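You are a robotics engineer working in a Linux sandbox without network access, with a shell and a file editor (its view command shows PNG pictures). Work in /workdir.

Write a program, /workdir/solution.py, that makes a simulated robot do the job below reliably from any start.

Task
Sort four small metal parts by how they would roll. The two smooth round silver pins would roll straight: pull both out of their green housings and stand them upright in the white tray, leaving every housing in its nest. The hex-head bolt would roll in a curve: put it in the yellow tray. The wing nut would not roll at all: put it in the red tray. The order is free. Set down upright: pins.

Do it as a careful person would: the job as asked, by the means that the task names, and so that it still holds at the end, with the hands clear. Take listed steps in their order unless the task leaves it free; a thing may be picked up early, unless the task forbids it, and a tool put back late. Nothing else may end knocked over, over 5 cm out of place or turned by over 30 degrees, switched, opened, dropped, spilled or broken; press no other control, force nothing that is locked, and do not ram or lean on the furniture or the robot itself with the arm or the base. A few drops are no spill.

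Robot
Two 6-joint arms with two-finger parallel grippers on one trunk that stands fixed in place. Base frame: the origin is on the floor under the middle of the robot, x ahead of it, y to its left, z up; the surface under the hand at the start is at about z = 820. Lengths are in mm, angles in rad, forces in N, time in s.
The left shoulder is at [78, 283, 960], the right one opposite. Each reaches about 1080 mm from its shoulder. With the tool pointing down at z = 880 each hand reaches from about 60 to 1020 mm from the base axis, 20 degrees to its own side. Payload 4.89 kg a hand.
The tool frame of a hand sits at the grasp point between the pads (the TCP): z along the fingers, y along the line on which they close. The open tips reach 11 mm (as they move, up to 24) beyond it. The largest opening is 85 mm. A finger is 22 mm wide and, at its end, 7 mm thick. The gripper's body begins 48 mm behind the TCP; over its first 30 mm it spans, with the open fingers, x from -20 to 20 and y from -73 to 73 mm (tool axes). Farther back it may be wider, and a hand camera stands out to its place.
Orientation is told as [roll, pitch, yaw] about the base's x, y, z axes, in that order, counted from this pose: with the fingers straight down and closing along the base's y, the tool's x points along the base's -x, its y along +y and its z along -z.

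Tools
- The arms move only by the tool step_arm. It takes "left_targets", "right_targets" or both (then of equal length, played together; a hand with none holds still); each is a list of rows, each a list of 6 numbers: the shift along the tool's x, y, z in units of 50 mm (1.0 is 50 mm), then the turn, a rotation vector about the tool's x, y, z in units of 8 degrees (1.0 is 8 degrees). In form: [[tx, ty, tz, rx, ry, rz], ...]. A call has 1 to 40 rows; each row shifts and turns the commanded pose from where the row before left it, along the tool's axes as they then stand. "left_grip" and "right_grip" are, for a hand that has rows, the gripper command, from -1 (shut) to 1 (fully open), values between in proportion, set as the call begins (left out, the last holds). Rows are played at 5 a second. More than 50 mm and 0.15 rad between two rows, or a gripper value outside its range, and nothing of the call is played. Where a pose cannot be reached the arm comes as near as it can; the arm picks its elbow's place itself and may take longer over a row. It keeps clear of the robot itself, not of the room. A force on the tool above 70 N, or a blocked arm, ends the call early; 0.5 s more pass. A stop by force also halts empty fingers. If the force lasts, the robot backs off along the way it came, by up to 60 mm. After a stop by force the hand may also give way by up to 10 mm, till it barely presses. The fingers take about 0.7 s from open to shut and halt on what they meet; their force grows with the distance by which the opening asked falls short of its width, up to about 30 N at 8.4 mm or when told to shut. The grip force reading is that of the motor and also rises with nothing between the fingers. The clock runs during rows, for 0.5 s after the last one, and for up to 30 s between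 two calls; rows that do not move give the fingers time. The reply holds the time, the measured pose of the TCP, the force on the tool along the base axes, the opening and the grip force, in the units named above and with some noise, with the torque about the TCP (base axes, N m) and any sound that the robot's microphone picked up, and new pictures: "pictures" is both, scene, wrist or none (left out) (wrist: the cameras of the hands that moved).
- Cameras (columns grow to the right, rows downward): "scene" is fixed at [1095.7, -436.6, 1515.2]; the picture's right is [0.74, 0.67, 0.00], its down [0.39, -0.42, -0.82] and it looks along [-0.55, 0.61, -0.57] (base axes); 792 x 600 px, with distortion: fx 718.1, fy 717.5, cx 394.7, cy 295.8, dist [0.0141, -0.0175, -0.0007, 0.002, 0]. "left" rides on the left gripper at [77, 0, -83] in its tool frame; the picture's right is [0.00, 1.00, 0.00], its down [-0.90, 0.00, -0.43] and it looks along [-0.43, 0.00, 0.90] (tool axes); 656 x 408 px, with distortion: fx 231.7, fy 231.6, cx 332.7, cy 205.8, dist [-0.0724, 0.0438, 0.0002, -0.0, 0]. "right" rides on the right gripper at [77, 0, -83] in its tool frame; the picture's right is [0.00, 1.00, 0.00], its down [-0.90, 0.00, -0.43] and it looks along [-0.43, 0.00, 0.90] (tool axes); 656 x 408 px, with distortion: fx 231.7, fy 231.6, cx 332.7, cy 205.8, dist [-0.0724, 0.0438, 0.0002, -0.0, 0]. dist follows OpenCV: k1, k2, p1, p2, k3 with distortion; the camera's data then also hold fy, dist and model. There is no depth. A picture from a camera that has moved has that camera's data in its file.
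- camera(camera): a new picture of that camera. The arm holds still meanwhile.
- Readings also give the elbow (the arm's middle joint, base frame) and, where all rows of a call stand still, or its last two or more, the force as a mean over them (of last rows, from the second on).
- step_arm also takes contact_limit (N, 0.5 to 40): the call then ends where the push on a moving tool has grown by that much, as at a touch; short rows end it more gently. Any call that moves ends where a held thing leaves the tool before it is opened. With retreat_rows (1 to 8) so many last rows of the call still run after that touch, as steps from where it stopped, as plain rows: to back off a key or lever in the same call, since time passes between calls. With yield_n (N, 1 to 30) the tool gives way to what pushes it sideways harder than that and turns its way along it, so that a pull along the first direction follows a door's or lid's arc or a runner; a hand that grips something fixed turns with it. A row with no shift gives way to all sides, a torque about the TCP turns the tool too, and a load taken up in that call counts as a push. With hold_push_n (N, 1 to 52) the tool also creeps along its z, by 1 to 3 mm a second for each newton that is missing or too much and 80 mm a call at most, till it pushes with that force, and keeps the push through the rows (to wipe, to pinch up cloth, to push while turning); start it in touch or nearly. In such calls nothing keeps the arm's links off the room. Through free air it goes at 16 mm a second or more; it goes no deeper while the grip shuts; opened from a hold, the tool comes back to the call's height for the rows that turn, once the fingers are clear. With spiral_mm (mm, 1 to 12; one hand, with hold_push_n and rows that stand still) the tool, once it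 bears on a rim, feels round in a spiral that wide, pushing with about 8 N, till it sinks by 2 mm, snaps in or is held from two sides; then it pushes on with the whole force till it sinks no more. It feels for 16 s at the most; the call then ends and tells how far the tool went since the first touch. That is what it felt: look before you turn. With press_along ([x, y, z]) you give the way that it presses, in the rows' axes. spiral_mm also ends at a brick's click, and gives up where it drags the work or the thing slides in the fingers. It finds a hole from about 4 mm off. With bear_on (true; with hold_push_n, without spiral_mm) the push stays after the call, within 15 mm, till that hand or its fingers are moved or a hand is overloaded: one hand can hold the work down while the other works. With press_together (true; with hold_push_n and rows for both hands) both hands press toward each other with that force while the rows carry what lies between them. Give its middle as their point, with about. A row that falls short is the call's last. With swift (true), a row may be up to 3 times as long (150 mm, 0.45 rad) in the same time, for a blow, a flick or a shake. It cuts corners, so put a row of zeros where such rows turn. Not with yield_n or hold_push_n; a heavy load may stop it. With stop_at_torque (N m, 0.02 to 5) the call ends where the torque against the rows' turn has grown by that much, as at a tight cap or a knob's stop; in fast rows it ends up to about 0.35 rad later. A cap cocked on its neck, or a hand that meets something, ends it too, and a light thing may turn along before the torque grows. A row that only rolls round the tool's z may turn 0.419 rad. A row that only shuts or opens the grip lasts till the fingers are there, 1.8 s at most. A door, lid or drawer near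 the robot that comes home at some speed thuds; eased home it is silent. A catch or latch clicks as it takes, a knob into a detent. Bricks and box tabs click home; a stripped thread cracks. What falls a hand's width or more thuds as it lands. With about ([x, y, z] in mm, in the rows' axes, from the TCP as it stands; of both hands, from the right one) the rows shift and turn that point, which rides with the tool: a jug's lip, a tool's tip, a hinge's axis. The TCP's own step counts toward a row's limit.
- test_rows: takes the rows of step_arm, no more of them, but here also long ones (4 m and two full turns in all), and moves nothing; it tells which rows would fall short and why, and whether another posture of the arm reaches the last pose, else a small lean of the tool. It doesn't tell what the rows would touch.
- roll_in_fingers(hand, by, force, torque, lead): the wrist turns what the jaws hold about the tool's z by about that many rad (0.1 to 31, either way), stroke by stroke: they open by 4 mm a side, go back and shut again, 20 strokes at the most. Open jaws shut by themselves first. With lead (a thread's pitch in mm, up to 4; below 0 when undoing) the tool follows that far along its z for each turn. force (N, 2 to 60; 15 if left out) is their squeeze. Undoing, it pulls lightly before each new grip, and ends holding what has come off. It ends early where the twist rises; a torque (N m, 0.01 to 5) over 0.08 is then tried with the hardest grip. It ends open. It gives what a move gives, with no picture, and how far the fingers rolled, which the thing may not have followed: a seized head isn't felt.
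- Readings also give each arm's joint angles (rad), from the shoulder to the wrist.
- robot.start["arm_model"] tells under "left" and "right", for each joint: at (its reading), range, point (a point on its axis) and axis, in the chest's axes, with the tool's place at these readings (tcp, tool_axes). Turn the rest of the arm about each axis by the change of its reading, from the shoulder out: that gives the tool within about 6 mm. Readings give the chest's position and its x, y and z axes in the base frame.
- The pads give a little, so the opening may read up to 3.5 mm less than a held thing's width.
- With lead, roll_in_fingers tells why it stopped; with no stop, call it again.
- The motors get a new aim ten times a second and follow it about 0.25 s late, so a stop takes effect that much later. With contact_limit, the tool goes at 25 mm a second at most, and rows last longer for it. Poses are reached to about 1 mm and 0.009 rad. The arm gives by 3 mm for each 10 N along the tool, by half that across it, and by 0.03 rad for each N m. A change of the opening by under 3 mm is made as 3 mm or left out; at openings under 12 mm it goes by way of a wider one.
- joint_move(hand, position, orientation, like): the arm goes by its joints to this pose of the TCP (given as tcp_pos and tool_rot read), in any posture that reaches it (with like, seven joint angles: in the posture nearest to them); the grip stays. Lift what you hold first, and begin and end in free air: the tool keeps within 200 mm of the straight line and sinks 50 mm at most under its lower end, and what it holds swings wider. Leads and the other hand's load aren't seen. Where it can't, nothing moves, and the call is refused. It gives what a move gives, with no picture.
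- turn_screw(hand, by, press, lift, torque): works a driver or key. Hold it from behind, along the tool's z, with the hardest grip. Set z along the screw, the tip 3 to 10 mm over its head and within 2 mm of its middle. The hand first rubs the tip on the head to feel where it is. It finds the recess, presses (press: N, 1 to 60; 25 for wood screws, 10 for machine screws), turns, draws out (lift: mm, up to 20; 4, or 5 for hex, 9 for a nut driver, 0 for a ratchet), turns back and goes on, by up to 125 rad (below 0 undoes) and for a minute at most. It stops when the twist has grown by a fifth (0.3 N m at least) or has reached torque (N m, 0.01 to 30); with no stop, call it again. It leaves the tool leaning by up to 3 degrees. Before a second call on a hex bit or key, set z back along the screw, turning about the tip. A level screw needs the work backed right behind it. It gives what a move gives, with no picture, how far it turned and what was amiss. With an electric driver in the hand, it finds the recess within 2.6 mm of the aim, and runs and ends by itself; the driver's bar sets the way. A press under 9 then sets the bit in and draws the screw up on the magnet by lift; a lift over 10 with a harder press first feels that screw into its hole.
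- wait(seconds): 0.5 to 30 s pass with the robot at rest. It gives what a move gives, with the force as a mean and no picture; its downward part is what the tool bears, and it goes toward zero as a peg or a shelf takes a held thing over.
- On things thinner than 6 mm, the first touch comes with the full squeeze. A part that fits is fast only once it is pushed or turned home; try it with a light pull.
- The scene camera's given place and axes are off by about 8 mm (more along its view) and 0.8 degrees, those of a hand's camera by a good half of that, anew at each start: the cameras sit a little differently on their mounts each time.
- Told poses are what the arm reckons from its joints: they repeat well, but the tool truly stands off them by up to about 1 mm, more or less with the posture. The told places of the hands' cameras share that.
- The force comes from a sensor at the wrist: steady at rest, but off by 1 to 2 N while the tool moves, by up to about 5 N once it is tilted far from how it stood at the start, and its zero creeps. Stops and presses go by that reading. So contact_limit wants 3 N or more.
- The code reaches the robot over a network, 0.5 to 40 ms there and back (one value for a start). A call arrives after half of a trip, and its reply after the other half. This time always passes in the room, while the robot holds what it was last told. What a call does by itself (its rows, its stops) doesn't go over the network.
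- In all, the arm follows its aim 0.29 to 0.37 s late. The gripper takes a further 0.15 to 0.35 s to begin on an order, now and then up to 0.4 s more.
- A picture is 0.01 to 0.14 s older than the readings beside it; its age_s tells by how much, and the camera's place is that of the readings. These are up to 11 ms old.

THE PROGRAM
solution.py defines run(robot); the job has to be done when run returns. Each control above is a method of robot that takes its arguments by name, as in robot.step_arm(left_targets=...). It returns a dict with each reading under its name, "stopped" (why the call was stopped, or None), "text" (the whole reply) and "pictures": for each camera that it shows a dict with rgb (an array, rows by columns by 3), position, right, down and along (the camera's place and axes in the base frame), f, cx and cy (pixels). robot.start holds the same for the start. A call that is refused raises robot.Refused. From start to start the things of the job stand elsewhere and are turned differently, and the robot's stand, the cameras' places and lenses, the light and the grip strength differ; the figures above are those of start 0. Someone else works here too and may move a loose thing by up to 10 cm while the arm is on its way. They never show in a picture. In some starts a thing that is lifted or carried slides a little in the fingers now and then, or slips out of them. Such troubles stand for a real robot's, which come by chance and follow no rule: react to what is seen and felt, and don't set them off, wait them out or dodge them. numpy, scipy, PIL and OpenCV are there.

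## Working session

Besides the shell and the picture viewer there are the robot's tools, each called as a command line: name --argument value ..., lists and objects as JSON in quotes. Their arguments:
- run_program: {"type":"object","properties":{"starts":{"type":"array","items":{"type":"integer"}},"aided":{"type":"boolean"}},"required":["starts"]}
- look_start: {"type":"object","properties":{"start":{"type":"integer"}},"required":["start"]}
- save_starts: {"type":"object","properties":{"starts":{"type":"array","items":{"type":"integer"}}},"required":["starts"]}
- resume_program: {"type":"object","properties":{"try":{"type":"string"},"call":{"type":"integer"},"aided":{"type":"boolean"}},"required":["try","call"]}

Start 0 reads:
time_s: 0.0
left_tcp_pos: [449.3, 335.3, 1214.5]
left_tool_rot: [0.0, 0.0, 0.0]
left_wrist_force: [0.0, 0.0, 0.0]
left_ft_torque: [0.0, 0.0, 0.0]
left_finger_gap: 85.3
left_gripper_force: 0.0
left_joint angles: [-0.129, -0.257, 0.0, 1.607, 1.353, 1.571, -0.129]
left_elbow: [-45.9, 399.0, 1371.1]
right_tcp_pos: [552.7, -92.2, 1125.6]
right_tool_rot: [0.004, 0.0, -0.002]
right_wrist_force: [0.0, 0.0, 0.0]
right_ft_torque: [0.0, 0.0, 0.0]
right_finger_gap: 85.3
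right_gripper_force: 0.0
right_joint angles: [0.358, 0.199, 0.0, 1.395, 1.593, 1.567, 0.358]
right_elbow: [136.0, -384.0, 1376.9]
chest position: [-0.0, 0.1, 960.1]
chest axes: [[1.0, 0.0, 0.0], [0.0, 1.0, 0.0], [0.0, 0.0, 1.0]]
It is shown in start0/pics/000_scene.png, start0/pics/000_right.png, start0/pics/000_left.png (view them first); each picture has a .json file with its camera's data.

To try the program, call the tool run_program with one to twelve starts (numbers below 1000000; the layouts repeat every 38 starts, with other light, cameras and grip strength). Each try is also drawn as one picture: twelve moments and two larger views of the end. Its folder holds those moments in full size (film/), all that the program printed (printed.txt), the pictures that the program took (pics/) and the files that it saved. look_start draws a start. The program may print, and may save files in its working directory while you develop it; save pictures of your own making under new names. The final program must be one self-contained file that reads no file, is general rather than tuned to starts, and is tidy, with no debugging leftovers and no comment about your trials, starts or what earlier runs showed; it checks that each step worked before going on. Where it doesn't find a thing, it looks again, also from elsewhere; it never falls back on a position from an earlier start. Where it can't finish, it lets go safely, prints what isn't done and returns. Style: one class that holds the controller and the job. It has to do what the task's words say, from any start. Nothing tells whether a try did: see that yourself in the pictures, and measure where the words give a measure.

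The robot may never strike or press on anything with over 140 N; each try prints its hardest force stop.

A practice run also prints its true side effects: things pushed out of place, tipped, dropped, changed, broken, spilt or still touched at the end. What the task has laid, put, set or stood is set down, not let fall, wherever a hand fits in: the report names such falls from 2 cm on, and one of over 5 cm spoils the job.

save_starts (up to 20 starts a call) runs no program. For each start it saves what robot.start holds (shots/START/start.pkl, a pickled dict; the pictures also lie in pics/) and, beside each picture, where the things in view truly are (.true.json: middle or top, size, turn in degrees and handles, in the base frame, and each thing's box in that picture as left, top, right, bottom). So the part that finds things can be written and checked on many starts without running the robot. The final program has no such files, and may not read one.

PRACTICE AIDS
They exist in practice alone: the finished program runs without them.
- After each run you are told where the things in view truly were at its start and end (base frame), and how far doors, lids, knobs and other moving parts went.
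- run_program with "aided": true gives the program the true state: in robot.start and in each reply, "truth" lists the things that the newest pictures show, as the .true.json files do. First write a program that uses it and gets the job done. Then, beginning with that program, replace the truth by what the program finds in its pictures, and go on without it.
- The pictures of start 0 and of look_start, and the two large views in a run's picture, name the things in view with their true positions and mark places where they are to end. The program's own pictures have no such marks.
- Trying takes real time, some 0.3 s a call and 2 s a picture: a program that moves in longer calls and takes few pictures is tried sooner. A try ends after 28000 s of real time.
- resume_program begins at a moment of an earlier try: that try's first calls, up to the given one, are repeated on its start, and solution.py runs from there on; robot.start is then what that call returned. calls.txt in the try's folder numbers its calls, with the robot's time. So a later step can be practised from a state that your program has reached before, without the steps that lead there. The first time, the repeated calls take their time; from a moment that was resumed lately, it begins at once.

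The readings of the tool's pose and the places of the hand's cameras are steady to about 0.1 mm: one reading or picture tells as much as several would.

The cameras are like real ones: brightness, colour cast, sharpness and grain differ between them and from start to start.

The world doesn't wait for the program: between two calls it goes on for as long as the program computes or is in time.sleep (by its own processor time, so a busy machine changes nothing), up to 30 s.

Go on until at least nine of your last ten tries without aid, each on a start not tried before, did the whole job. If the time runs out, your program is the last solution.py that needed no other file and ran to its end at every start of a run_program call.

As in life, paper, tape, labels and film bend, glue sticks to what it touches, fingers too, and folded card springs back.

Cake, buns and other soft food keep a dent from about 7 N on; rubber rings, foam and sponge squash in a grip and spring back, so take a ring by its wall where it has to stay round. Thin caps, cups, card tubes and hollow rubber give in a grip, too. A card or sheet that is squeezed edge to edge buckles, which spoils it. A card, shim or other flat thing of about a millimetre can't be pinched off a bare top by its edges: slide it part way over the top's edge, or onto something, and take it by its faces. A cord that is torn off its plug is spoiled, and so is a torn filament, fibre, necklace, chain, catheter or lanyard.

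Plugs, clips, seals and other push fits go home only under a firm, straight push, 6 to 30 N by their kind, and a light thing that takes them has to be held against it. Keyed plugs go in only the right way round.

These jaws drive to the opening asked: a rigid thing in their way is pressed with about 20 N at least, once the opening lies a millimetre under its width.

```bash
cd /workdir; ls -laR . | head -50; cat start0/pics/*.json; nproc; python3 -V; pip list 2>/dev/null
```

```text
.:
total 16
drwxr-xr-x  4 agent agent 4096 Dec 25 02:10 .
drwxr-xr-x 22 root  root  4096 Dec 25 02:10 ..
drwxr-xr-x  2 agent agent 4096 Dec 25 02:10 pics
drwxr-xr-x  3 agent agent 4096 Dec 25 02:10 start0

./pics:
total 8
drwxr-xr-x 2 agent agent 4096 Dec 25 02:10 .
drwxr-xr-x 4 agent agent 4096 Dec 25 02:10 ..

./start0:
total 12
drwxr-xr-x 3 agent agent 4096 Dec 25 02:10 .
drwxr-xr-x 4 agent agent 4096 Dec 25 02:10 ..
drwxr-xr-x 2 agent agent 4096 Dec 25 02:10 pics

./start0/pics:
total 1352
drwxr-xr-x 2 agent agent   4096 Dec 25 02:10 .
drwxr-xr-x 3 agent agent   4096 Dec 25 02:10 ..
-rw-r--r-- 1 agent agent    270 Jan  1  1970 000_left.json
-rw-r--r-- 1 agent agent 339610 Jan  1  1970 000_left.png
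-rw-r--r-- 1 agent agent    269 Jan  1  1970 000_right.json
-rw-r--r-- 1 agent agent 351710 Jan  1  1970 000_right.png
-rw-r--r-- 1 agent agent    273 Jan  1  1970 000_scene.json
-rw-r--r-- 1 agent agent 669659 Jan  1  1970 000_scene.png
{"position": [372.3, 335.1, 1298.1], "right": [0.0014, 1.0, 0.0004], "down": [0.9024, -0.0015, 0.4309], "along": [0.4309, -0.0002, -0.9024], "f": 231.7, "cx": 332.7, "cy": 205.8, "fy": 231.6, "dist": [-0.0724, 0.0438, 0.0002, -0.0, 0], "model": "radial", "age_s": 0.119}{"position": [476.0, -92.2, 1207.8], "right": [0.0026, 1.0, 0.0035], "down": [0.9028, -0.0038, 0.4301], "along": [0.4301, 0.0021, -0.9028], "f": 231.7, "cx": 332.7, "cy": 205.8, "fy": 231.6, "dist": [-0.0724, 0.0438, 0.0002, -0.0, 0], "model": "radial", "age_s": 0.127}{"position": [1095.7, -436.6, 1515.2], "right": [0.7397, 0.673, 0.0], "down": [0.3859, -0.4241, -0.8193], "along": [-0.5513, 0.606, -0.5734], "f": 718.1, "cx": 394.7, "cy": 295.8, "fy": 717.5, "dist": [0.0141, -0.0175, -0.0007, 0.002, 0], "model": "radial", "age_s": 0.141}2
Python 3.13.15
```

View /workdir/start0/pics/000_scene.png

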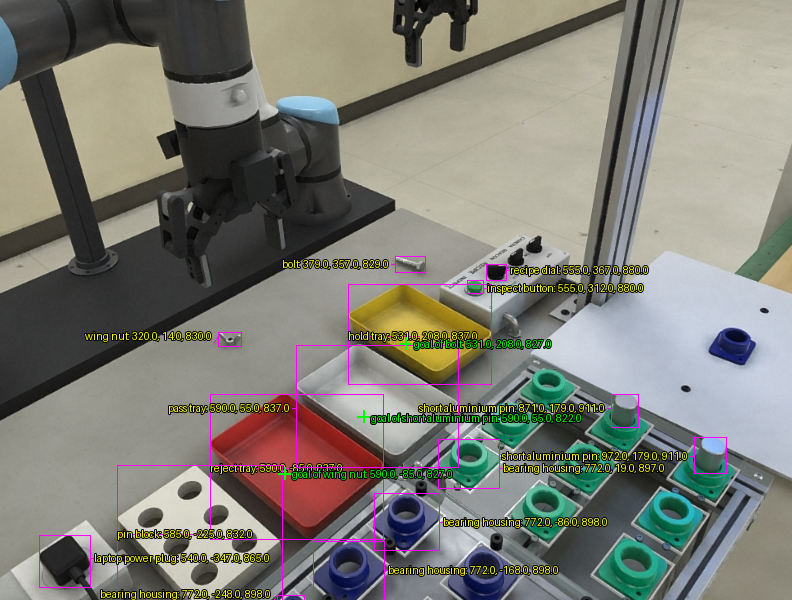

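View /workdir/start0/pics/000_right.png

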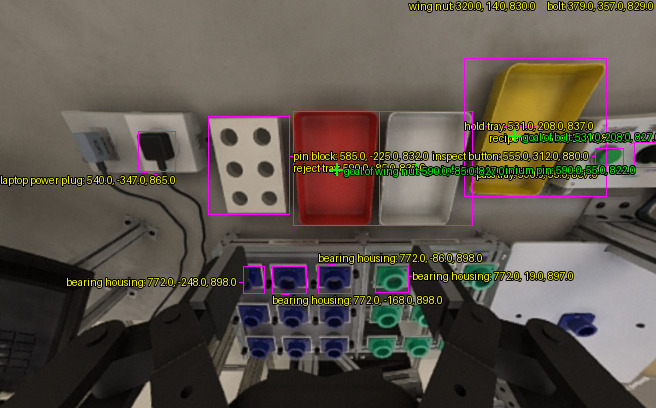

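View /workdir/start0/pics/000_left.png

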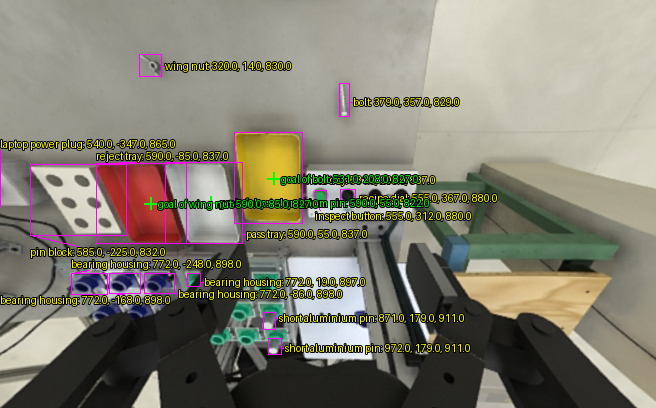

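save_starts --starts '[0,1,2,3,4,5,6,7,8,9,10,11,12,13,14,15,16,17,18,19]'

```text
shots/0: start.pkl, pics/000_scene.true.json, pics/000_right.true.json, pics/000_left.true.json
shots/1: start.pkl, pics/000_scene.true.json, pics/000_right.true.json, pics/000_left.true.json
shots/2: start.pkl, pics/000_scene.true.json, pics/000_right.true.json, pics/000_left.true.json
shots/3: start.pkl, pics/000_scene.true.json, pics/000_right.true.json, pics/000_left.true.json
shots/4: start.pkl, pics/000_scene.true.json, pics/000_right.true.json, pics/000_left.true.json
shots/5: start.pkl, pics/000_scene.true.json, pics/000_right.true.json, pics/000_left.true.json
shots/6: start.pkl, pics/000_scene.true.json, pics/000_right.true.json, pics/000_left.true.json
shots/7: start.pkl, pics/000_scene.true.json, pics/000_right.true.json, pics/000_left.true.json
shots/8: start.pkl, pics/000_scene.true.json, pics/000_right.true.json, pics/000_left.true.json
shots/9: start.pkl, pics/000_scene.true.json, pics/000_right.true.json, pics/000_left.true.json
shots/10: start.pkl, pics/000_scene.true.json, pics/000_right.true.json, pics/000_left.true.json
shots/11: start.pkl, pics/000_scene.true.json, pics/000_right.true.json, pics/000_left.true.json
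shots/12: start.pkl, pics/000_scene.true.json, pics/000_right.true.json, pics/000_left.true.json
shots/13: start.pkl, pics/000_scene.true.json, pics/000_right.true.json, pics/000_left.true.json
shots/14: start.pkl, pics/000_scene.true.json, pics/000_right.true.json, pics/000_left.true.json
shots/15: start.pkl, pics/000_scene.true.json, pics/000_right.true.json, pics/000_left.true.json
shots/16: start.pkl, pics/000_scene.true.json, pics/000_right.true.json, pics/000_left.true.json
shots/17: start.pkl, pics/000_scene.true.json, pics/000_right.true.json, pics/000_left.true.json
shots/18: start.pkl, pics/000_scene.true.json, pics/000_right.true.json, pics/000_left.true.json
shots/19: start.pkl, pics/000_scene.true.json, pics/000_right.true.json, pics/000_left.true.json
```

```bash
cd /workdir; ls -R shots/0; cat shots/0/pics/000_scene.true.json; echo; python3 -c "
import pickle
s=pickle.load(open('shots/0/start.pkl','rb'))
for k,v in s.items():
    if k=='pictures':
        for c,p in v.items(): print(c,{a:(b if a!='rgb' else b.shape) for a,b in p.items()})
    else: print(k,repr(v))
"; python3 -c "import cv2,scipy,numpy;print(cv2.__version__,scipy.__version__,numpy.__version__)"; python3 -c "import matplotlib"; python3 -c "import torch"; python3 -c "import sklearn"; free -g; which gcc g++
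```

```text
shots/0:
pics
start.pkl

shots/0/pics:
000_left.json
000_left.png
000_left.true.json
000_right.json
000_right.png
000_right.true.json
000_scene.json
000_scene.png
000_scene.true.json
{"time_s": 0.0, "things": [{"name": "short aluminium pin", "centre": [871.0, 179.0, 911.0], "size": [25.0, 25.0, 48.0], "yaw": -90.0, "tilt": 0, "foot_top_z": [887.0, 935.0], "box": [611, 394, 638, 427]}, {"name": "pass tray", "top": [590.0, 55.0, 822.0], "size": [103.0, 168.0], "yaw": -90.0}, {"name": "short aluminium pin", "centre": [972.0, 179.0, 911.0], "size": [25.0, 25.0, 48.0], "yaw": -90.0, "tilt": 0, "foot_top_z": [887.0, 935.0], "box": [694, 437, 726, 473]}, {"name": "bolt", "centre": [379.0, 357.0, 829.0], "size": [58.0, 20.0, 17.0], "yaw": -175.0, "tilt": 0, "foot_top_z": [820.0, 837.0], "box": [395, 256, 425, 272]}, {"name": "hold tray", "centre": [531.0, 208.0, 837.0], "size": [125.0, 190.0, 35.0], "yaw": -93.0, "tilt": 0, "foot_top_z": [820.0, 855.0], "box": [348, 284, 491, 384]}, {"name": "wing nut", "centre": [320.0, 14.0, 830.0], "size": [38.0, 12.0, 19.0], "yaw": 31.0, "tilt": 0, "foot_top_z": [820.0, 839.0], "box": [218, 332, 241, 346]}, {"name": "reject tray", "centre": [590.0, -85.0, 837.0], "size": [125.0, 190.0, 35.0], "yaw": -90.0, "tilt": 0, "foot_top_z": [820.0, 855.0], "box": [210, 394, 383, 539]}, {"name": "bearing housing", "centre": [772.0, -86.0, 898.0], "size": [58.0, 48.0, 23.0], "yaw": -91.0, "tilt": 0, "foot_top_z": [887.0, 910.0], "box": [374, 493, 439, 550]}, {"name": "pin block", "centre": [585.0, -225.0, 832.0], "size": [160.0, 105.0, 24.0], "yaw": 0.0, "tilt": 0, "foot_top_z": [820.0, 844.0], "box": [117, 465, 282, 602]}, {"name": "bearing housing", "centre": [772.0, -168.0, 898.0], "size": [58.0, 48.0, 23.0], "yaw": -90.0, "tilt": 0, "foot_top_z":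 [887.0, 910.0], "box": [313, 541, 384, 603]}, {"name": "pass tray", "centre": [590.0, 55.0, 837.0], "size": [125.0, 190.0, 35.0], "yaw": -90.0, "tilt": 0, "foot_top_z": [820.0, 855.0], "box": [296, 345, 458, 467]}, {"name": "bearing housing", "centre": [772.0, 19.0, 897.0], "size": [58.0, 48.0, 20.0], "yaw": -90.0, "tilt": 0, "foot_top_z": [887.0, 907.0], "box": [438, 439, 499, 488]}, {"name": "inspect button", "centre": [555.0, 312.0, 880.0], "handles": [[555.0, 312.0, 884.0]], "moves": "slides", "axis": [0.0, 0.0, -1.0], "now": -0.0, "shut_open": [0.0, 4.0], "box": [467, 280, 483, 293]}, {"name": "recipe dial", "centre": [555.0, 367.0, 880.0], "handles": [[555.0, 367.0, 885.0]], "moves": "turns", "axis": [0.0, 0.0, -1.0], "pivot": [555.0, 367.0, 872.0], "now": -45.0, "shut_open": [-45.0, 45.0], "box": [486, 264, 506, 280]}, {"name": "bearing housing", "centre": [772.0, -248.0, 898.0], "size": [58.0, 48.0, 23.0], "yaw": -90.0, "tilt": 0, "foot_top_z": [887.0, 910.0], "box": [277, 595, 304, 602]}, {"name": "laptop power plug", "centre": [540.0, -347.0, 865.0], "size": [36.0, 40.0, 43.0], "yaw": 90.0, "tilt": 0, "foot_top_z": [843.0, 886.0], "box": [39, 535, 90, 587]}]}
stopped None
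text 'time_s: 0.0\nleft_tcp_pos: [449.3, 335.3, 1214.5]\nleft_tool_rot: [0.0, 0.0, 0.0]\nleft_wrist_force: [0.0, 0.0, 0.0]\nleft_ft_torque: [0.0, 0.0, 0.0]\nleft_finger_gap: 85.3\nleft_gripper_force: 0.0\nleft_joint angles: [-0.129, -0.257, 0.0, 1.607, 1.353, 1.571, -0.129]\nleft_elbow: [-45.9, 399.0, 1371.1]\nright_tcp_pos: [552.7, -92.2, 1125.6]\nright_tool_rot: [0.004, 0.0, -0.002]\nright_wrist_force: [0.0, 0.0, 0.0]\nright_ft_torque: [0.0, 0.0, 0.0]\nright_finger_gap: 85.3\nright_gripper_force: 0.0\nright_joint angles: [0.358, 0.199, 0.0, 1.395, 1.593, 1.567, 0.358]\nright_elbow: [136.0, -384.0, 1376.9]\nchest position: [-0.0, 0.1, 960.1]\nchest axes: [[1.0, 0.0, 0.0], [0.0, 1.0, 0.0], [0.0, 0.0, 1.0]]'
time_s 0.0
left_tcp_pos [449.3, 335.3, 1214.5]
left_tool_rot [0.0, 0.0, 0.0]
left_wrist_force [0.0, 0.0, 0.0]
left_ft_torque [0.0, 0.0, 0.0]
left_finger_gap 85.3
left_gripper_force 0.0
left_joint angles [-0.129, -0.257, 0.0, 1.607, 1.353, 1.571, -0.129]
left_elbow [-45.9, 399.0, 1371.1]
right_tcp_pos [552.7, -92.2, 1125.6]
right_tool_rot [0.004, 0.0, -0.002]
right_wrist_force [0.0, 0.0, 0.0]
right_ft_torque [0.0, 0.0, 0.0]
right_finger_gap 85.3
right_gripper_force 0.0
right_joint angles [0.358, 0.199, 0.0, 1.395, 1.593, 1.567, 0.358]
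right_elbow [136.0, -384.0, 1376.9]
chest position [-0.0, 0.1, 960.1]
chest axes [[1.0, 0.0, 0.0], [0.0, 1.0, 0.0], [0.0, 0.0, 1.0]]
scene {'position': array([1095.7, -436.6, 1515.2]), 'right': array([0.7397, 0.673 , 0.    ]), 'down': array([ 0.3859, -0.4241, -0.8193]), 'along': array([-0.5513,  0.606 , -0.5734]), 'f': 718.1, 'cx': 394.7, 'cy': 295.8, 'fy': 717.5, 'dist': array([ 0.0141, -0.0175, -0.0007,  0.002 ,  0.    ]), 'model': 'radial', 'age_s': 0.141, 'rgb': (600, 792, 3)}
right {'position': array([ 476. ,  -92.2, 1207.8]), 'right': array([0.0026, 1.    , 0.0035]), 'down': array([ 0.9028, -0.0038,  0.4301]), 'along': array([ 0.4301,  0.0021, -0.9028]), 'f': 231.7, 'cx': 332.7, 'cy': 205.8, 'fy': 231.6, 'dist': array([-0.0724,  0.0438,  0.0002, -0.    ,  0.    ]), 'model': 'radial', 'age_s': 0.127, 'rgb': (408, 656, 3)}
left {'position': array([ 372.3,  335.1, 1298.1]), 'right': array([1.4e-03, 1.0e+00, 4.0e-04]), 'down': array([ 0.9024, -0.0015,  0.4309]), 'along': array([ 4.309e-01, -2.000e-04, -9.024e-01]), 'f': 231.7, 'cx': 332.7, 'cy': 205.8, 'fy': 231.6, 'dist': array([-0.0724,  0.0438,  0.0002, -0.    ,  0.    ]), 'model': 'radial', 'age_s': 0.119, 'rgb': (408, 656, 3)}
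arm_model {'left': {'at': [-0.12846, -0.25569, 0.0, 1.60727, 1.35176, 1.57115, -0.12863], 'range': [[-2.96706, 2.96706], [-1.65806, 1.95477], [0.0, 0.0], [0.03491, 2.86234], [-1.15192, 4.76475], [-2.96706, 2.96706], [-3.05433, 3.05433]], 'point': [[60.0, 420.0, 0.0], [77.7, 283.1, 0.0], [77.7, 283.1, 0.0], [-45.7, 399.3, 411.2], [333.8, 448.3, 496.5], [350.0, 322.3, 496.5], [449.2, 335.2, 396.5]], 'axis': [[0.0, 0.0, -1.0], [-0.1281, 0.9918, 0.0], [0.0, 0.0, 0.0], [-0.1281, 0.9918, 0.0], [0.1281, -0.9918, 0.0], [0.9918, 0.1281, 0.0003], [-0.0003, -0.0003, 1.0]], 'slides': [False, False, False, False, False, False, False], 'tcp': [449.3, 335.2, 254.5], 'tool_axes': [[-1.0, 0.0002, -0.0003], [0.0002, 1.0, 0.0003], [0.0003, 0.0003, -1.0]]}, 'right': {'at': [0.35727, 0.19949, 0.0, 1.39399, 1.59418, 1.56748, 0.35814], 'range': [[-2.96706, 2.96706], [-1.65806, 1.95477], [0.0, 0.0], [0.03491, 2.86234], [-1.15192, 4.76475], [-2.96706, 2.96706], [-3.05433, 3.05433]], 'point': [[60.0, -420.0, 0.0], [11.8, -290.7, 0.0], [11.8, -290.7, 0.0], [136.5, -384.0, 416.6], [503.6, -247.0, 407.7], [459.2, -128.0, 407.7], [552.8, -92.7, 307.8]], 'axis': [[0.0, 0.0, 1.0], [-0.3497, 0.9369, 0.0], [0.0, 0.0, 0.0], [-0.3497, 0.9369, 0.0], [0.3497, -0.9369, 0.0], [-0.9369, -0.3497, -0.0007], [-0.0005, 0.0033, -1.0]], 'slides': [False, False, False, False, False, False, False], 'tcp': [552.8, -92.2, 165.7], 'tool_axes': [[-1.0, 0.001, 0.0005], [0.001, 1.0, 0.0033], [-0.0005, 0.0033, -1.0]]}}
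4.12.0 1.16.1 2.3.5
               total        used        free      shared  buff/cache   available
Mem:               3           0           3           0           0           3
Swap:              0           0           0Traceback (most recent call last):
  File "<string>", line 1, in <module>
    import matplotlib
ModuleNotFoundError: No module named 'matplotlib'
Traceback (most recent call last):
  File "<string>", line 1, in <module>
    import torch
ModuleNotFoundError: No module named 'torch'
Traceback (most recent call last):
  File "<string>", line 1, in <module>
    import sklearn
ModuleNotFoundError: No module named 'sklearn'
which: no gcc in (/usr/local/sbin:/usr/local/bin:/usr/sbin:/usr/bin:/sbin:/bin)
which: no g++ in (/usr/local/sbin:/usr/local/bin:/usr/sbin:/usr/bin:/sbin:/bin)
```

save_starts --starts '[20,21,22,23,24,25,26,27,28,29,30,31,32,33,34,35,36,37]'

```text
shots/20: start.pkl, pics/000_scene.true.json, pics/000_right.true.json, pics/000_left.true.json
shots/21: start.pkl, pics/000_scene.true.json, pics/000_right.true.json, pics/000_left.true.json
shots/22: start.pkl, pics/000_scene.true.json, pics/000_right.true.json, pics/000_left.true.json
shots/23: start.pkl, pics/000_scene.true.json, pics/000_right.true.json, pics/000_left.true.json
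shots/24: start.pkl, pics/000_scene.true.json, pics/000_right.true.json, pics/000_left.true.json
shots/25: start.pkl, pics/000_scene.true.json, pics/000_right.true.json, pics/000_left.true.json
shots/26: start.pkl, pics/000_scene.true.json, pics/000_right.true.json, pics/000_left.true.json
shots/27: start.pkl, pics/000_scene.true.json, pics/000_right.true.json, pics/000_left.true.json
shots/28: start.pkl, pics/000_scene.true.json, pics/000_right.true.json, pics/000_left.true.json
shots/29: start.pkl, pics/000_scene.true.json, pics/000_right.true.json, pics/000_left.true.json
shots/30: start.pkl, pics/000_scene.true.json, pics/000_right.true.json, pics/000_left.true.json
shots/31: start.pkl, pics/000_scene.true.json, pics/000_right.true.json, pics/000_left.true.json
shots/32: start.pkl, pics/000_scene.true.json, pics/000_right.true.json, pics/000_left.true.json
shots/33: start.pkl, pics/000_scene.true.json, pics/000_right.true.json, pics/000_left.true.json
shots/34: start.pkl, pics/000_scene.true.json, pics/000_right.true.json, pics/000_left.true.json
shots/35: start.pkl, pics/000_scene.true.json, pics/000_right.true.json, pics/000_left.true.json
shots/36: start.pkl, pics/000_scene.true.json, pics/000_right.true.json, pics/000_left.true.json
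shots/37: start.pkl, pics/000_scene.true.json, pics/000_right.true.json, pics/000_left.true.json
```

```bash
cd /workdir; cat > tab.py <<'E'
import json,pickle,glob,numpy as np
for s in range(38):
    st=pickle.load(open(f'shots/{s}/start.pkl','rb'))
    T={}
    for c in ('scene','left','right'):
        for t in json.load(open(f'shots/{s}/pics/000_{c}.true.json'))['things']:
            if 'centre' in t: T[(t['name'],tuple(t['centre']))]=t
    print(s,'L',st['left_tcp_pos'],'R',st['right_tcp_pos'],'cam',st['scene']['position'],st['chest position'])
    for n in ('short aluminium pin','bolt','wing nut','pass tray','hold tray','reject tray'):
        print('    ',n,[(t['centre'],t['yaw'],t['size'],t['tilt']) for k,t in T.items() if k[0]==n])
    o=set(k[0] for k in T)-{'short aluminium pin','bolt','wing nut','pass tray','hold tray','reject tray','bearing housing','pin block','inspect button','recipe dial','laptop power plug'}
    if o: print('   other',o)
E
python3 tab.py | head -130
```

```text
Traceback (most recent call last):
  File "/workdir/tab.py", line 8, in <module>
    print(s,'L',st['left_tcp_pos'],'R',st['right_tcp_pos'],'cam',st['scene']['position'],st['chest position'])
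                                                                 ~~^^^^^^^^^
KeyError: 'scene'
```

```bash
cd /workdir; sed -i "s/st\['scene'\]/st['pictures']['scene']/" tab.py; cat > tab.py <<'E'
import json,pickle,glob,numpy as np
for s in range(38):
    st=pickle.load(open(f'shots/{s}/start.pkl','rb'))
    T={}
    for c in ('scene','left','right'):
        for t in json.load(open(f'shots/{s}/pics/000_{c}.true.json'))['things']:
            if 'centre' in t: T[(t['name'],tuple(t['centre']))]=t
    print(s,'L',st['left_tcp_pos'],'R',st['right_tcp_pos'],'cam',st['pictures']['scene']['position'],st['chest position'])
    print('    ',' | '.join(n.split()[0]+' '+' '.join('%d,%d,%d@%d'%(*t['centre'],t['yaw'])+('T%d'%t['tilt'] if t['tilt'] else '') for k,t in T.items() if k[0]==n) for n in ('short aluminium pin','bolt','wing nut','pass tray','hold tray','reject tray','pin block')))
    o=set(k[0] for k in T)-{'short aluminium pin','bolt','wing nut','pass tray','hold tray','reject tray','bearing housing','pin block','inspect button','recipe dial','laptop power plug'}
    if o: print('   other',o)
    sz=set((k[0],tuple(t['size'])) for k,t in T.items() if 'size' in t and k[0] in ('short aluminium pin','bolt','wing nut','pass tray','hold tray','reject tray'))
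    if s==0: S=sz
    if sz-S: print(sz-S)
E
python3 tab.py
```

```text
0 L [449.3, 335.3, 1214.5] R [552.7, -92.2, 1125.6] cam [1095.7 -436.6 1515.2] [-0.0, 0.1, 960.1]
     short 871,179,911@-90 972,179,911@-90 | bolt 379,357,829@-175 | wing 320,14,830@31 | pass 590,55,837@-90 | hold 531,208,837@-93 | reject 590,-85,837@-90 | pin 585,-225,832@0
1 L [530.9, 180.5, 1151.7] R [491.3, -269.8, 1158.4] cam [1082.1 -190.  1793. ] [0.0, -0.1, 959.9]
     short 871,29,911@-90 972,29,911@-90 | bolt 314,159,829@-103 | wing 338,-193,830@-11 | pass 590,-95,837@-90 | hold 590,45,837@-90 | reject 590,-235,837@-90 | pin 585,-375,832@0
   other {'beacon switch', 'camera switch'}
2 L [545.8, 283.6, 1155.3] R [454.1, -136.8, 1198.0] cam [1143.5 -744.3 1742.3] [-0.1, 0.1, 960.1]
     short 871,179,911@-90 972,179,911@-90 | bolt 424,-40,829@80 | wing 375,-45,830@-118 | pass 590,55,837@-90 | hold 590,195,837@-90 | reject 590,-85,837@-90 | pin 585,-225,832@0
   other {'beacon switch', 'camera switch'}
3 L [512.0, 314.6, 1154.7] R [450.1, -150.5, 1219.2] cam [1002.5 -215.3 1719.3] [-0.1, 0.0, 960.0]
     short 871,179,911@-90 972,179,911@-90 | bolt 411,221,829@112 | wing 348,-23,830@110 | pass 590,55,837@-90 | hold 590,195,837@-90 | reject 590,-85,837@-90 | pin 585,-225,832@0
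   other {'beacon switch', 'camera switch'}
4 L [507.9, 237.1, 1167.4] R [557.2, -203.2, 1142.7] cam [ 976.8 -632.6 1460.6] [0.1, 0.1, 960.1]
     short 871,129,911@-90 972,129,911@-90 | bolt 422,217,829@77 | wing 406,-18,830@120 | pass  | hold 590,145,837@-90 | reject 590,-135,837@-90 | pin 585,-275,832@0
   other {'beacon switch', 'camera switch'}
5 L [513.2, 224.4, 1204.3] R [535.8, -165.1, 1149.7] cam [1726.1 -431.  2091.7] [0.1, 0.0, 960.0]
     short 871,129,911@-90 972,129,911@-90 | bolt 377,175,829@121 | wing 335,-12,830@-131 | pass 590,5,837@-90 | hold 590,145,837@-90 | reject 553,-141,837@-93 | pin 585,-275,832@0
   other {'beacon switch'}
6 L [540.8, 266.7, 1116.7] R [585.0, -239.3, 1161.9] cam [1019.7 -311.4 1714.1] [-0.0, 0.2, 960.0]
     short 871,129,911@-90 972,129,911@-90 | bolt 370,57,829@88 | wing 430,-103,830@19 | pass  | hold 608,167,839@-90T1 | reject 590,-135,837@-90 | pin 585,-275,832@0
   other {'beacon switch', 'camera switch'}
7 L [597.7, 351.0, 1110.9] R [508.0, -236.4, 1122.2] cam [1190.2  -56.2 1655. ] [0.0, -0.1, 960.1]
     short 871,129,911@-90 972,129,911@-90 | bolt 248,-35,829@114 | wing 336,-70,830@-156 | pass  | hold 590,145,837@-90 | reject 590,-135,837@-90 | pin 585,-275,832@0
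   other {'beacon switch', 'camera data plug', 'camera switch'}
8 L [582.2, 296.6, 1119.3] R [517.3, -215.7, 1211.4] cam [1179.6  331.9 1578.2] [-0.0, -0.0, 960.0]
     short 871,129,911@-90 972,129,911@-90 | bolt 405,173,829@9 | wing 404,-52,830@130 | pass  | hold 590,145,837@-90 | reject 617,-136,837@-89 | pin 585,-275,832@0
   other {'beacon switch', 'camera switch'}
9 L [575.6, 234.3, 1119.9] R [535.8, -164.4, 1142.4] cam [1320.1  286.3 1988.6] [0.1, -0.1, 960.2]
     short 871,129,911@-90 972,129,911@-90 | bolt 265,-27,829@52 | wing 406,-35,830@-160 | pass  | hold 590,145,837@-90 | reject 590,-135,837@-90 | pin 585,-275,832@0
   other {'beacon switch', 'camera switch'}
10 L [522.9, 202.7, 1136.5] R [562.8, -201.0, 1126.8] cam [1128.6 -108.7 1700.2] [-0.1, 0.1, 960.1]
     short 871,129,911@-90 972,129,911@-90 | bolt 379,14,829@89 | wing 429,-30,830@-77 | pass  | hold 590,145,837@-90 | reject 590,-135,837@-90 | pin 585,-275,832@0
   other {'beacon switch', 'camera switch'}
11 L [477.0, 294.7, 1147.8] R [520.8, -207.1, 1205.2] cam [1035.7 -560.9 1484.7] [-0.1, -0.0, 960.0]
     short 871,179,911@-90 972,179,911@-90 | bolt 368,-86,829@-124 | wing 326,-26,830@-149 | pass  | hold 590,195,837@-90 | reject 590,-85,837@-90 | pin 585,-225,832@0
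   other {'beacon switch', 'camera data plug', 'camera switch'}
12 L [578.1, 365.3, 1111.9] R [459.1, -119.0, 1204.4] cam [1145.3  -65.2 1656.4] [0.0, 0.1, 960.0]
     short 871,179,911@-90 972,179,911@-90 | bolt 379,237,829@105 | wing 329,-62,830@140 | pass  | hold 590,195,837@-90 | reject 590,-85,837@-90 | pin 585,-225,832@0
   other {'beacon switch', 'camera switch'}
13 L [495.1, 362.4, 1126.5] R [471.4, -55.1, 1171.5] cam [ 894.5 -457.6 1602.8] [0.1, 0.1, 959.9]
     short 871,229,911@-90 972,229,911@-90 | bolt 353,208,829@-33 | wing 398,46,830@-112 | pass 590,105,837@-90 | hold 590,245,837@-90 | reject 590,-35,837@-90 | pin 585,-175,832@0
   other {'beacon switch', 'camera switch'}
14 L [535.2, 327.5, 1117.4] R [537.9, -156.8, 1137.7] cam [1171.1 -174.7 1619.8] [-0.1, 0.1, 960.0]
     short 871,129,911@-90 972,129,911@-90 | bolt 325,130,829@-40 | wing 335,-21,830@24 | pass 590,5,837@-90 | hold 498,151,837@87 | reject 590,-135,837@-90 | pin 585,-275,832@0
   other {'beacon switch', 'camera switch'}
15 L [610.4, 221.1, 1118.7] R [520.5, -207.5, 1131.5] cam [1070.6  229.  1717. ] [-0.1, 0.0, 959.8]
     short 871,79,911@-90 972,79,911@-90 | bolt 328,44,829@32 | wing 450,-138,830@-179 | pass 590,-45,837@-90 | hold 590,95,837@-90 | reject 590,-185,837@-90 | pin 585,-325,832@0
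   other {'beacon switch', 'camera switch'}
16 L [517.0, 215.9, 1186.4] R [452.5, -142.5, 1190.7] cam [1130.7  -72.6 1696.7] [-0.1, -0.1, 959.8]
     short 871,129,911@-90 972,129,911@-90 | bolt 357,82,829@171 | wing 305,-77,830@-63 | pass 590,5,837@-90 | hold 523,165,839@-105T1 | reject 590,-135,837@-90 | pin 585,-275,832@0
   other {'beacon switch', 'camera switch'}
17 L [509.3, 308.4, 1138.3] R [520.5, -208.1, 1206.6] cam [1252.7 -109.1 1570.6] [0.1, 0.0, 960.0]
     short 871,129,911@-90 972,129,911@-90 | bolt 341,220,829@37 | wing 313,-111,830@-142 | pass  | hold 590,145,837@-90 | reject 590,-135,837@-90 | pin 585,-275,832@0
   other {'beacon switch', 'camera switch'}
18 L [567.6, 383.6, 1152.1] R [533.7, -171.7, 1127.6] cam [1137.1  -18.7 1700.7] [0.1, 0.0, 959.8]
     short 921,179,911@-90 1022,179,911@-90 | bolt 495,174,829@110 | wing 444,-69,830@4 | pass  | hold 640,195,837@-90 | reject 640,-85,837@-90 | pin 635,-225,832@0
   other {'beacon switch', 'camera data plug', 'camera switch'}
19 L [550.1, 433.0, 1144.4] R [541.3, -146.9, 1141.1] cam [1183.1  -62.3 1627.4] [0.1, 0.0, 960.0]
     short 871,179,911@-90 972,179,911@-90 | bolt 454,354,829@-163 | wing 305,-51,830@-178 | pass  | hold 571,208,839@81T1 | reject 590,-85,837@-90 | pin 585,-225,832@0
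   other {'beacon switch', 'camera switch'}
20 L [524.5, 197.7, 1199.5] R [557.0, -231.7, 1140.1] cam [1149.2  220.  1653.6] [-0.0, 0.1, 960.0]
     short 871,79,911@-90 972,79,911@-90 | bolt 308,65,829@-28 | wing 391,-112,830@-38 | pass  | hold 590,95,837@-90 | reject 590,-185,837@-90 | pin 585,-325,832@0
   other {'beacon switch'}
21 L [492.6, 268.4, 1203.4] R [382.1, -67.8, 1211.2] cam [ 177.3 -695.8 1507.5] [-0.0, -0.1, 960.1]
     short 871,179,911@-90 972,179,911@-90 | bolt 246,193,829@-112 | wing 405,5,830@1 | pass 590,55,837@-90 | hold 590,195,837@-90 | reject 590,-85,837@-90 | pin 
   other {'beacon switch', 'camera switch'}
22 L [531.4, 349.6, 1111.9] R [520.4, -208.4, 1148.3] cam [ 893.2 -599.1 1496.7] [0.2, -0.0, 960.0]
     short 871,129,911@-90 972,129,911@-90 | bolt 459,274,829@-4 | wing 433,-56,830@172 | pass  | hold 590,145,837@-90 | reject 590,-135,837@-90 | pin 585,-275,832@0
   other {'beacon switch', 'camera switch'}
23 L [513.8, 222.8, 1211.7] R [534.8, -167.3, 1160.9] cam [1227.2  -68.4 1608.6] [-0.0, 0.2, 960.0]
     short 871,129,911@-90 972,129,911@-90 | bolt 343,37,829@159 | wing 344,-59,830@-46 | pass 590,5,837@-90 | hold 590,145,837@-90 | reject 590,-135,837@-90 | pin 585,-275,832@0
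   other {'beacon switch'}
24 L [494.8, 263.3, 1209.5] R [379.3, -81.4, 1216.5] cam [1028.8 -525.  1552.1] [0.0, -0.1, 960.2]
     short 871,179,911@-90 972,179,911@-90 | bolt 255,-49,829@-60 | wing 350,-51,830@2 | pass 590,55,837@-90 | hold 590,195,837@-90 | reject 590,-85,837@-90 | pin 
   other {'beacon switch', 'camera switch'}
25 L [456.0, 326.0, 1152.6] R [379.0, -84.0, 1218.5] cam [1034.1   29.4 1791.1] [-0.1, 0.1, 959.9]
     short 871,179,911@-90 972,179,911@-90 | bolt 251,66,829@117 | wing 376,25,830@141 | pass 590,55,837@-90 | hold 590,195,837@-90 | reject 590,-85,837@-90 | pin 
   other {'beacon switch', 'camera switch'}
26 L [523.5, 201.8, 1144.2] R [487.5, -276.7, 1162.8] cam [1151.2  136.4 1670.7] [-0.1, 0.0, 960.1]
     short 871,79,911@-90 972,79,911@-90 | bolt 343,-115,829@-87 | wing 414,-83,830@-31 | pass  | hold 590,95,837@-90 | reject 590,-185,837@-90 | pin 585,-325,832@0
   other {'beacon switch', 'camera data plug', 'camera switch'}
27 L [579.0, 371.2, 1114.8] R [558.2, -210.7, 1179.0] cam [1064.3 -214.2 1712.7] [-0.1, -0.0, 960.2]
     short 871,129,911@-90 972,129,911@-90 | bolt 476,318,829@-19 | wing 455,-34,830@157 | pass  | hold 590,145,837@-90 | reject 590,-135,837@-90 | pin 585,-275,832@0
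   other {'beacon switch', 'camera switch'}
28 L [473.1, 300.9, 1139.0] R [515.6, -219.8, 1188.4] cam [1079.8 -452.4 1571.6] [0.0, 0.1, 959.8]
     short 871,129,911@-90 972,129,911@-90 | bolt 296,186,829@171 | wing 345,-99,830@110 | pass  | hold 590,145,837@-90 | reject 590,-135,837@-90 | pin 585,-275,832@0
   other {'beacon switch', 'camera switch'}
29 L [521.3, 206.2, 1121.0] R [522.5, -203.8, 1175.1] cam [ 946.2 -598.7 1586.2] [-0.0, -0.1, 959.9]
     short 871,79,911@-90 972,79,911@-90 | bolt 443,202,829@-84 | wing 413,-87,830@15 | pass 590,-45,837@-90 | hold 566,120,839@-90T1 | reject 590,-185,837@-90 | pin 585,-325,832@0
   other {'beacon switch', 'camera switch'}
30 L [571.7, 308.8, 1120.1] R [452.4, -143.2, 1195.1] cam [1180.3  109.9 1696.8] [-0.0, -0.1, 960.0]
     short 871,129,911@-90 972,129,911@-90 | bolt 289,-107,829@-6 | wing 381,-30,830@-15 | pass  | hold 438,210,837@13 | reject 590,-135,837@-90 | pin 585,-275,832@0
   other {'beacon switch', 'camera switch'}
31 L [504.1, 245.9, 1145.4] R [518.2, -212.3, 1140.3] cam [1053.1  137.5 1781.4] [-0.1, -0.1, 960.2]
     short 871,129,911@-90 972,129,911@-90 | bolt 259,-34,829@69 | wing 409,-37,830@-119 | pass  | hold 590,145,837@-90 | reject 590,-135,837@-90 | pin 585,-275,832@0
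   other {'beacon switch', 'camera switch'}
32 L [466.5, 310.7, 1118.6] R [531.2, -179.2, 1148.6] cam [1095.3   92.  1744.1] [0.1, -0.1, 960.0]
     short 871,129,911@-90 972,129,911@-90 | bolt 437,262,829@-47 | wing 385,-29,830@-24 | pass  | hold 590,145,837@-90 | reject 590,-135,837@-90 | pin 585,-275,832@0
   other {'beacon switch', 'camera switch'}
33 L [477.8, 293.2, 1172.0] R [615.9, -216.0, 1128.8] cam [1007.1 -548.2 1571.9] [0.1, -0.1, 960.0]
     short 871,129,911@-90 972,129,911@-90 | bolt 360,259,829@-41 | wing 464,-93,830@-89 | pass  | hold 590,145,837@-90 | reject 590,-135,837@-90 | pin 585,-275,832@0
   other {'beacon switch', 'camera switch'}
34 L [518.4, 298.6, 1186.7] R [596.8, -174.3, 1112.5] cam [1212.1  108.7 1622.5] [-0.1, -0.0, 960.0]
     short 871,129,911@-90 972,129,911@-90 | bolt 327,27,829@-13 | wing 324,-59,830@-98 | pass  | hold 590,145,837@-90 | reject 590,-135,837@-90 | pin 585,-275,832@0
   other {'beacon switch'}
35 L [614.1, 415.6, 1151.5] R [540.1, -149.3, 1114.9] cam [1062.7   98.1 1747.9] [-0.0, -0.0, 960.1]
     short 871,129,911@-90 972,129,911@-90 | bolt 352,200,829@114 | wing 397,-12,830@107 | pass 590,5,837@-90 | hold 590,145,837@-90 | reject 590,-135,837@-90 | pin 585,-275,832@0
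   other {'beacon switch', 'camera switch'}
36 L [523.1, 201.1, 1205.7] R [625.5, -269.2, 1128.1] cam [1087.4  120.8 1736.9] [-0.0, 0.0, 960.0]
     short 871,129,911@-90 972,129,911@-90 | bolt 389,-8,829@37 | wing 358,-76,830@24 | pass  | hold 590,145,837@-90 | reject 590,-135,837@-90 | pin 585,-275,832@0
   other {'camera data plug'}
37 L [524.5, 197.6, 1159.8] R [558.9, -337.3, 1136.1] cam [1308.   254.3 1954.1] [-0.0, -0.0, 959.9]
     short 871,79,911@-90 972,79,911@-90 | bolt 438,-200,829@-119 | wing 345,-118,830@-39 | pass  | hold 590,95,837@-90 | reject 590,-185,837@-90 | pin 585,-325,832@0
   other {'beacon switch', 'camera data plug', 'camera switch'}
```

```bash
cd /workdir; mkdir -p v; cat > mont.py <<'E'
import sys,cv2,numpy as np
def mont(ims,cols,scale=1.0):
    ims=[cv2.resize(i,None,fx=scale,fy=scale,interpolation=cv2.INTER_AREA if scale<1 else cv2.INTER_CUBIC) for i in ims]
    h=max(i.shape[0] for i in ims); w=max(i.shape[1] for i in ims)
    rows=(len(ims)+cols-1)//cols
    out=np.zeros((rows*h,cols*w,3),np.uint8)
    for k,i in enumerate(ims):
        out[k//cols*h:k//cols*h+i.shape[0],k%cols*w:k%cols*w+i.shape[1]]=i
    return out
if __name__=='__main__':
    out,cols,scale=sys.argv[1],int(sys.argv[2]),float(sys.argv[3])
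    cv2.imwrite(out,mont([cv2.imread(f) for f in sys.argv[4:]],cols,scale))
E
python3 mont.py v/m1.png 3 0.75 shots/{1,2,4,5,6,8,16,21,30}/pics/000_scene.png; python3 mont.py v/m2.png 3 1 shots/{1,2,4,5,6,8,16,21,30}/pics/000_left.png
```

```text
(no output)
```

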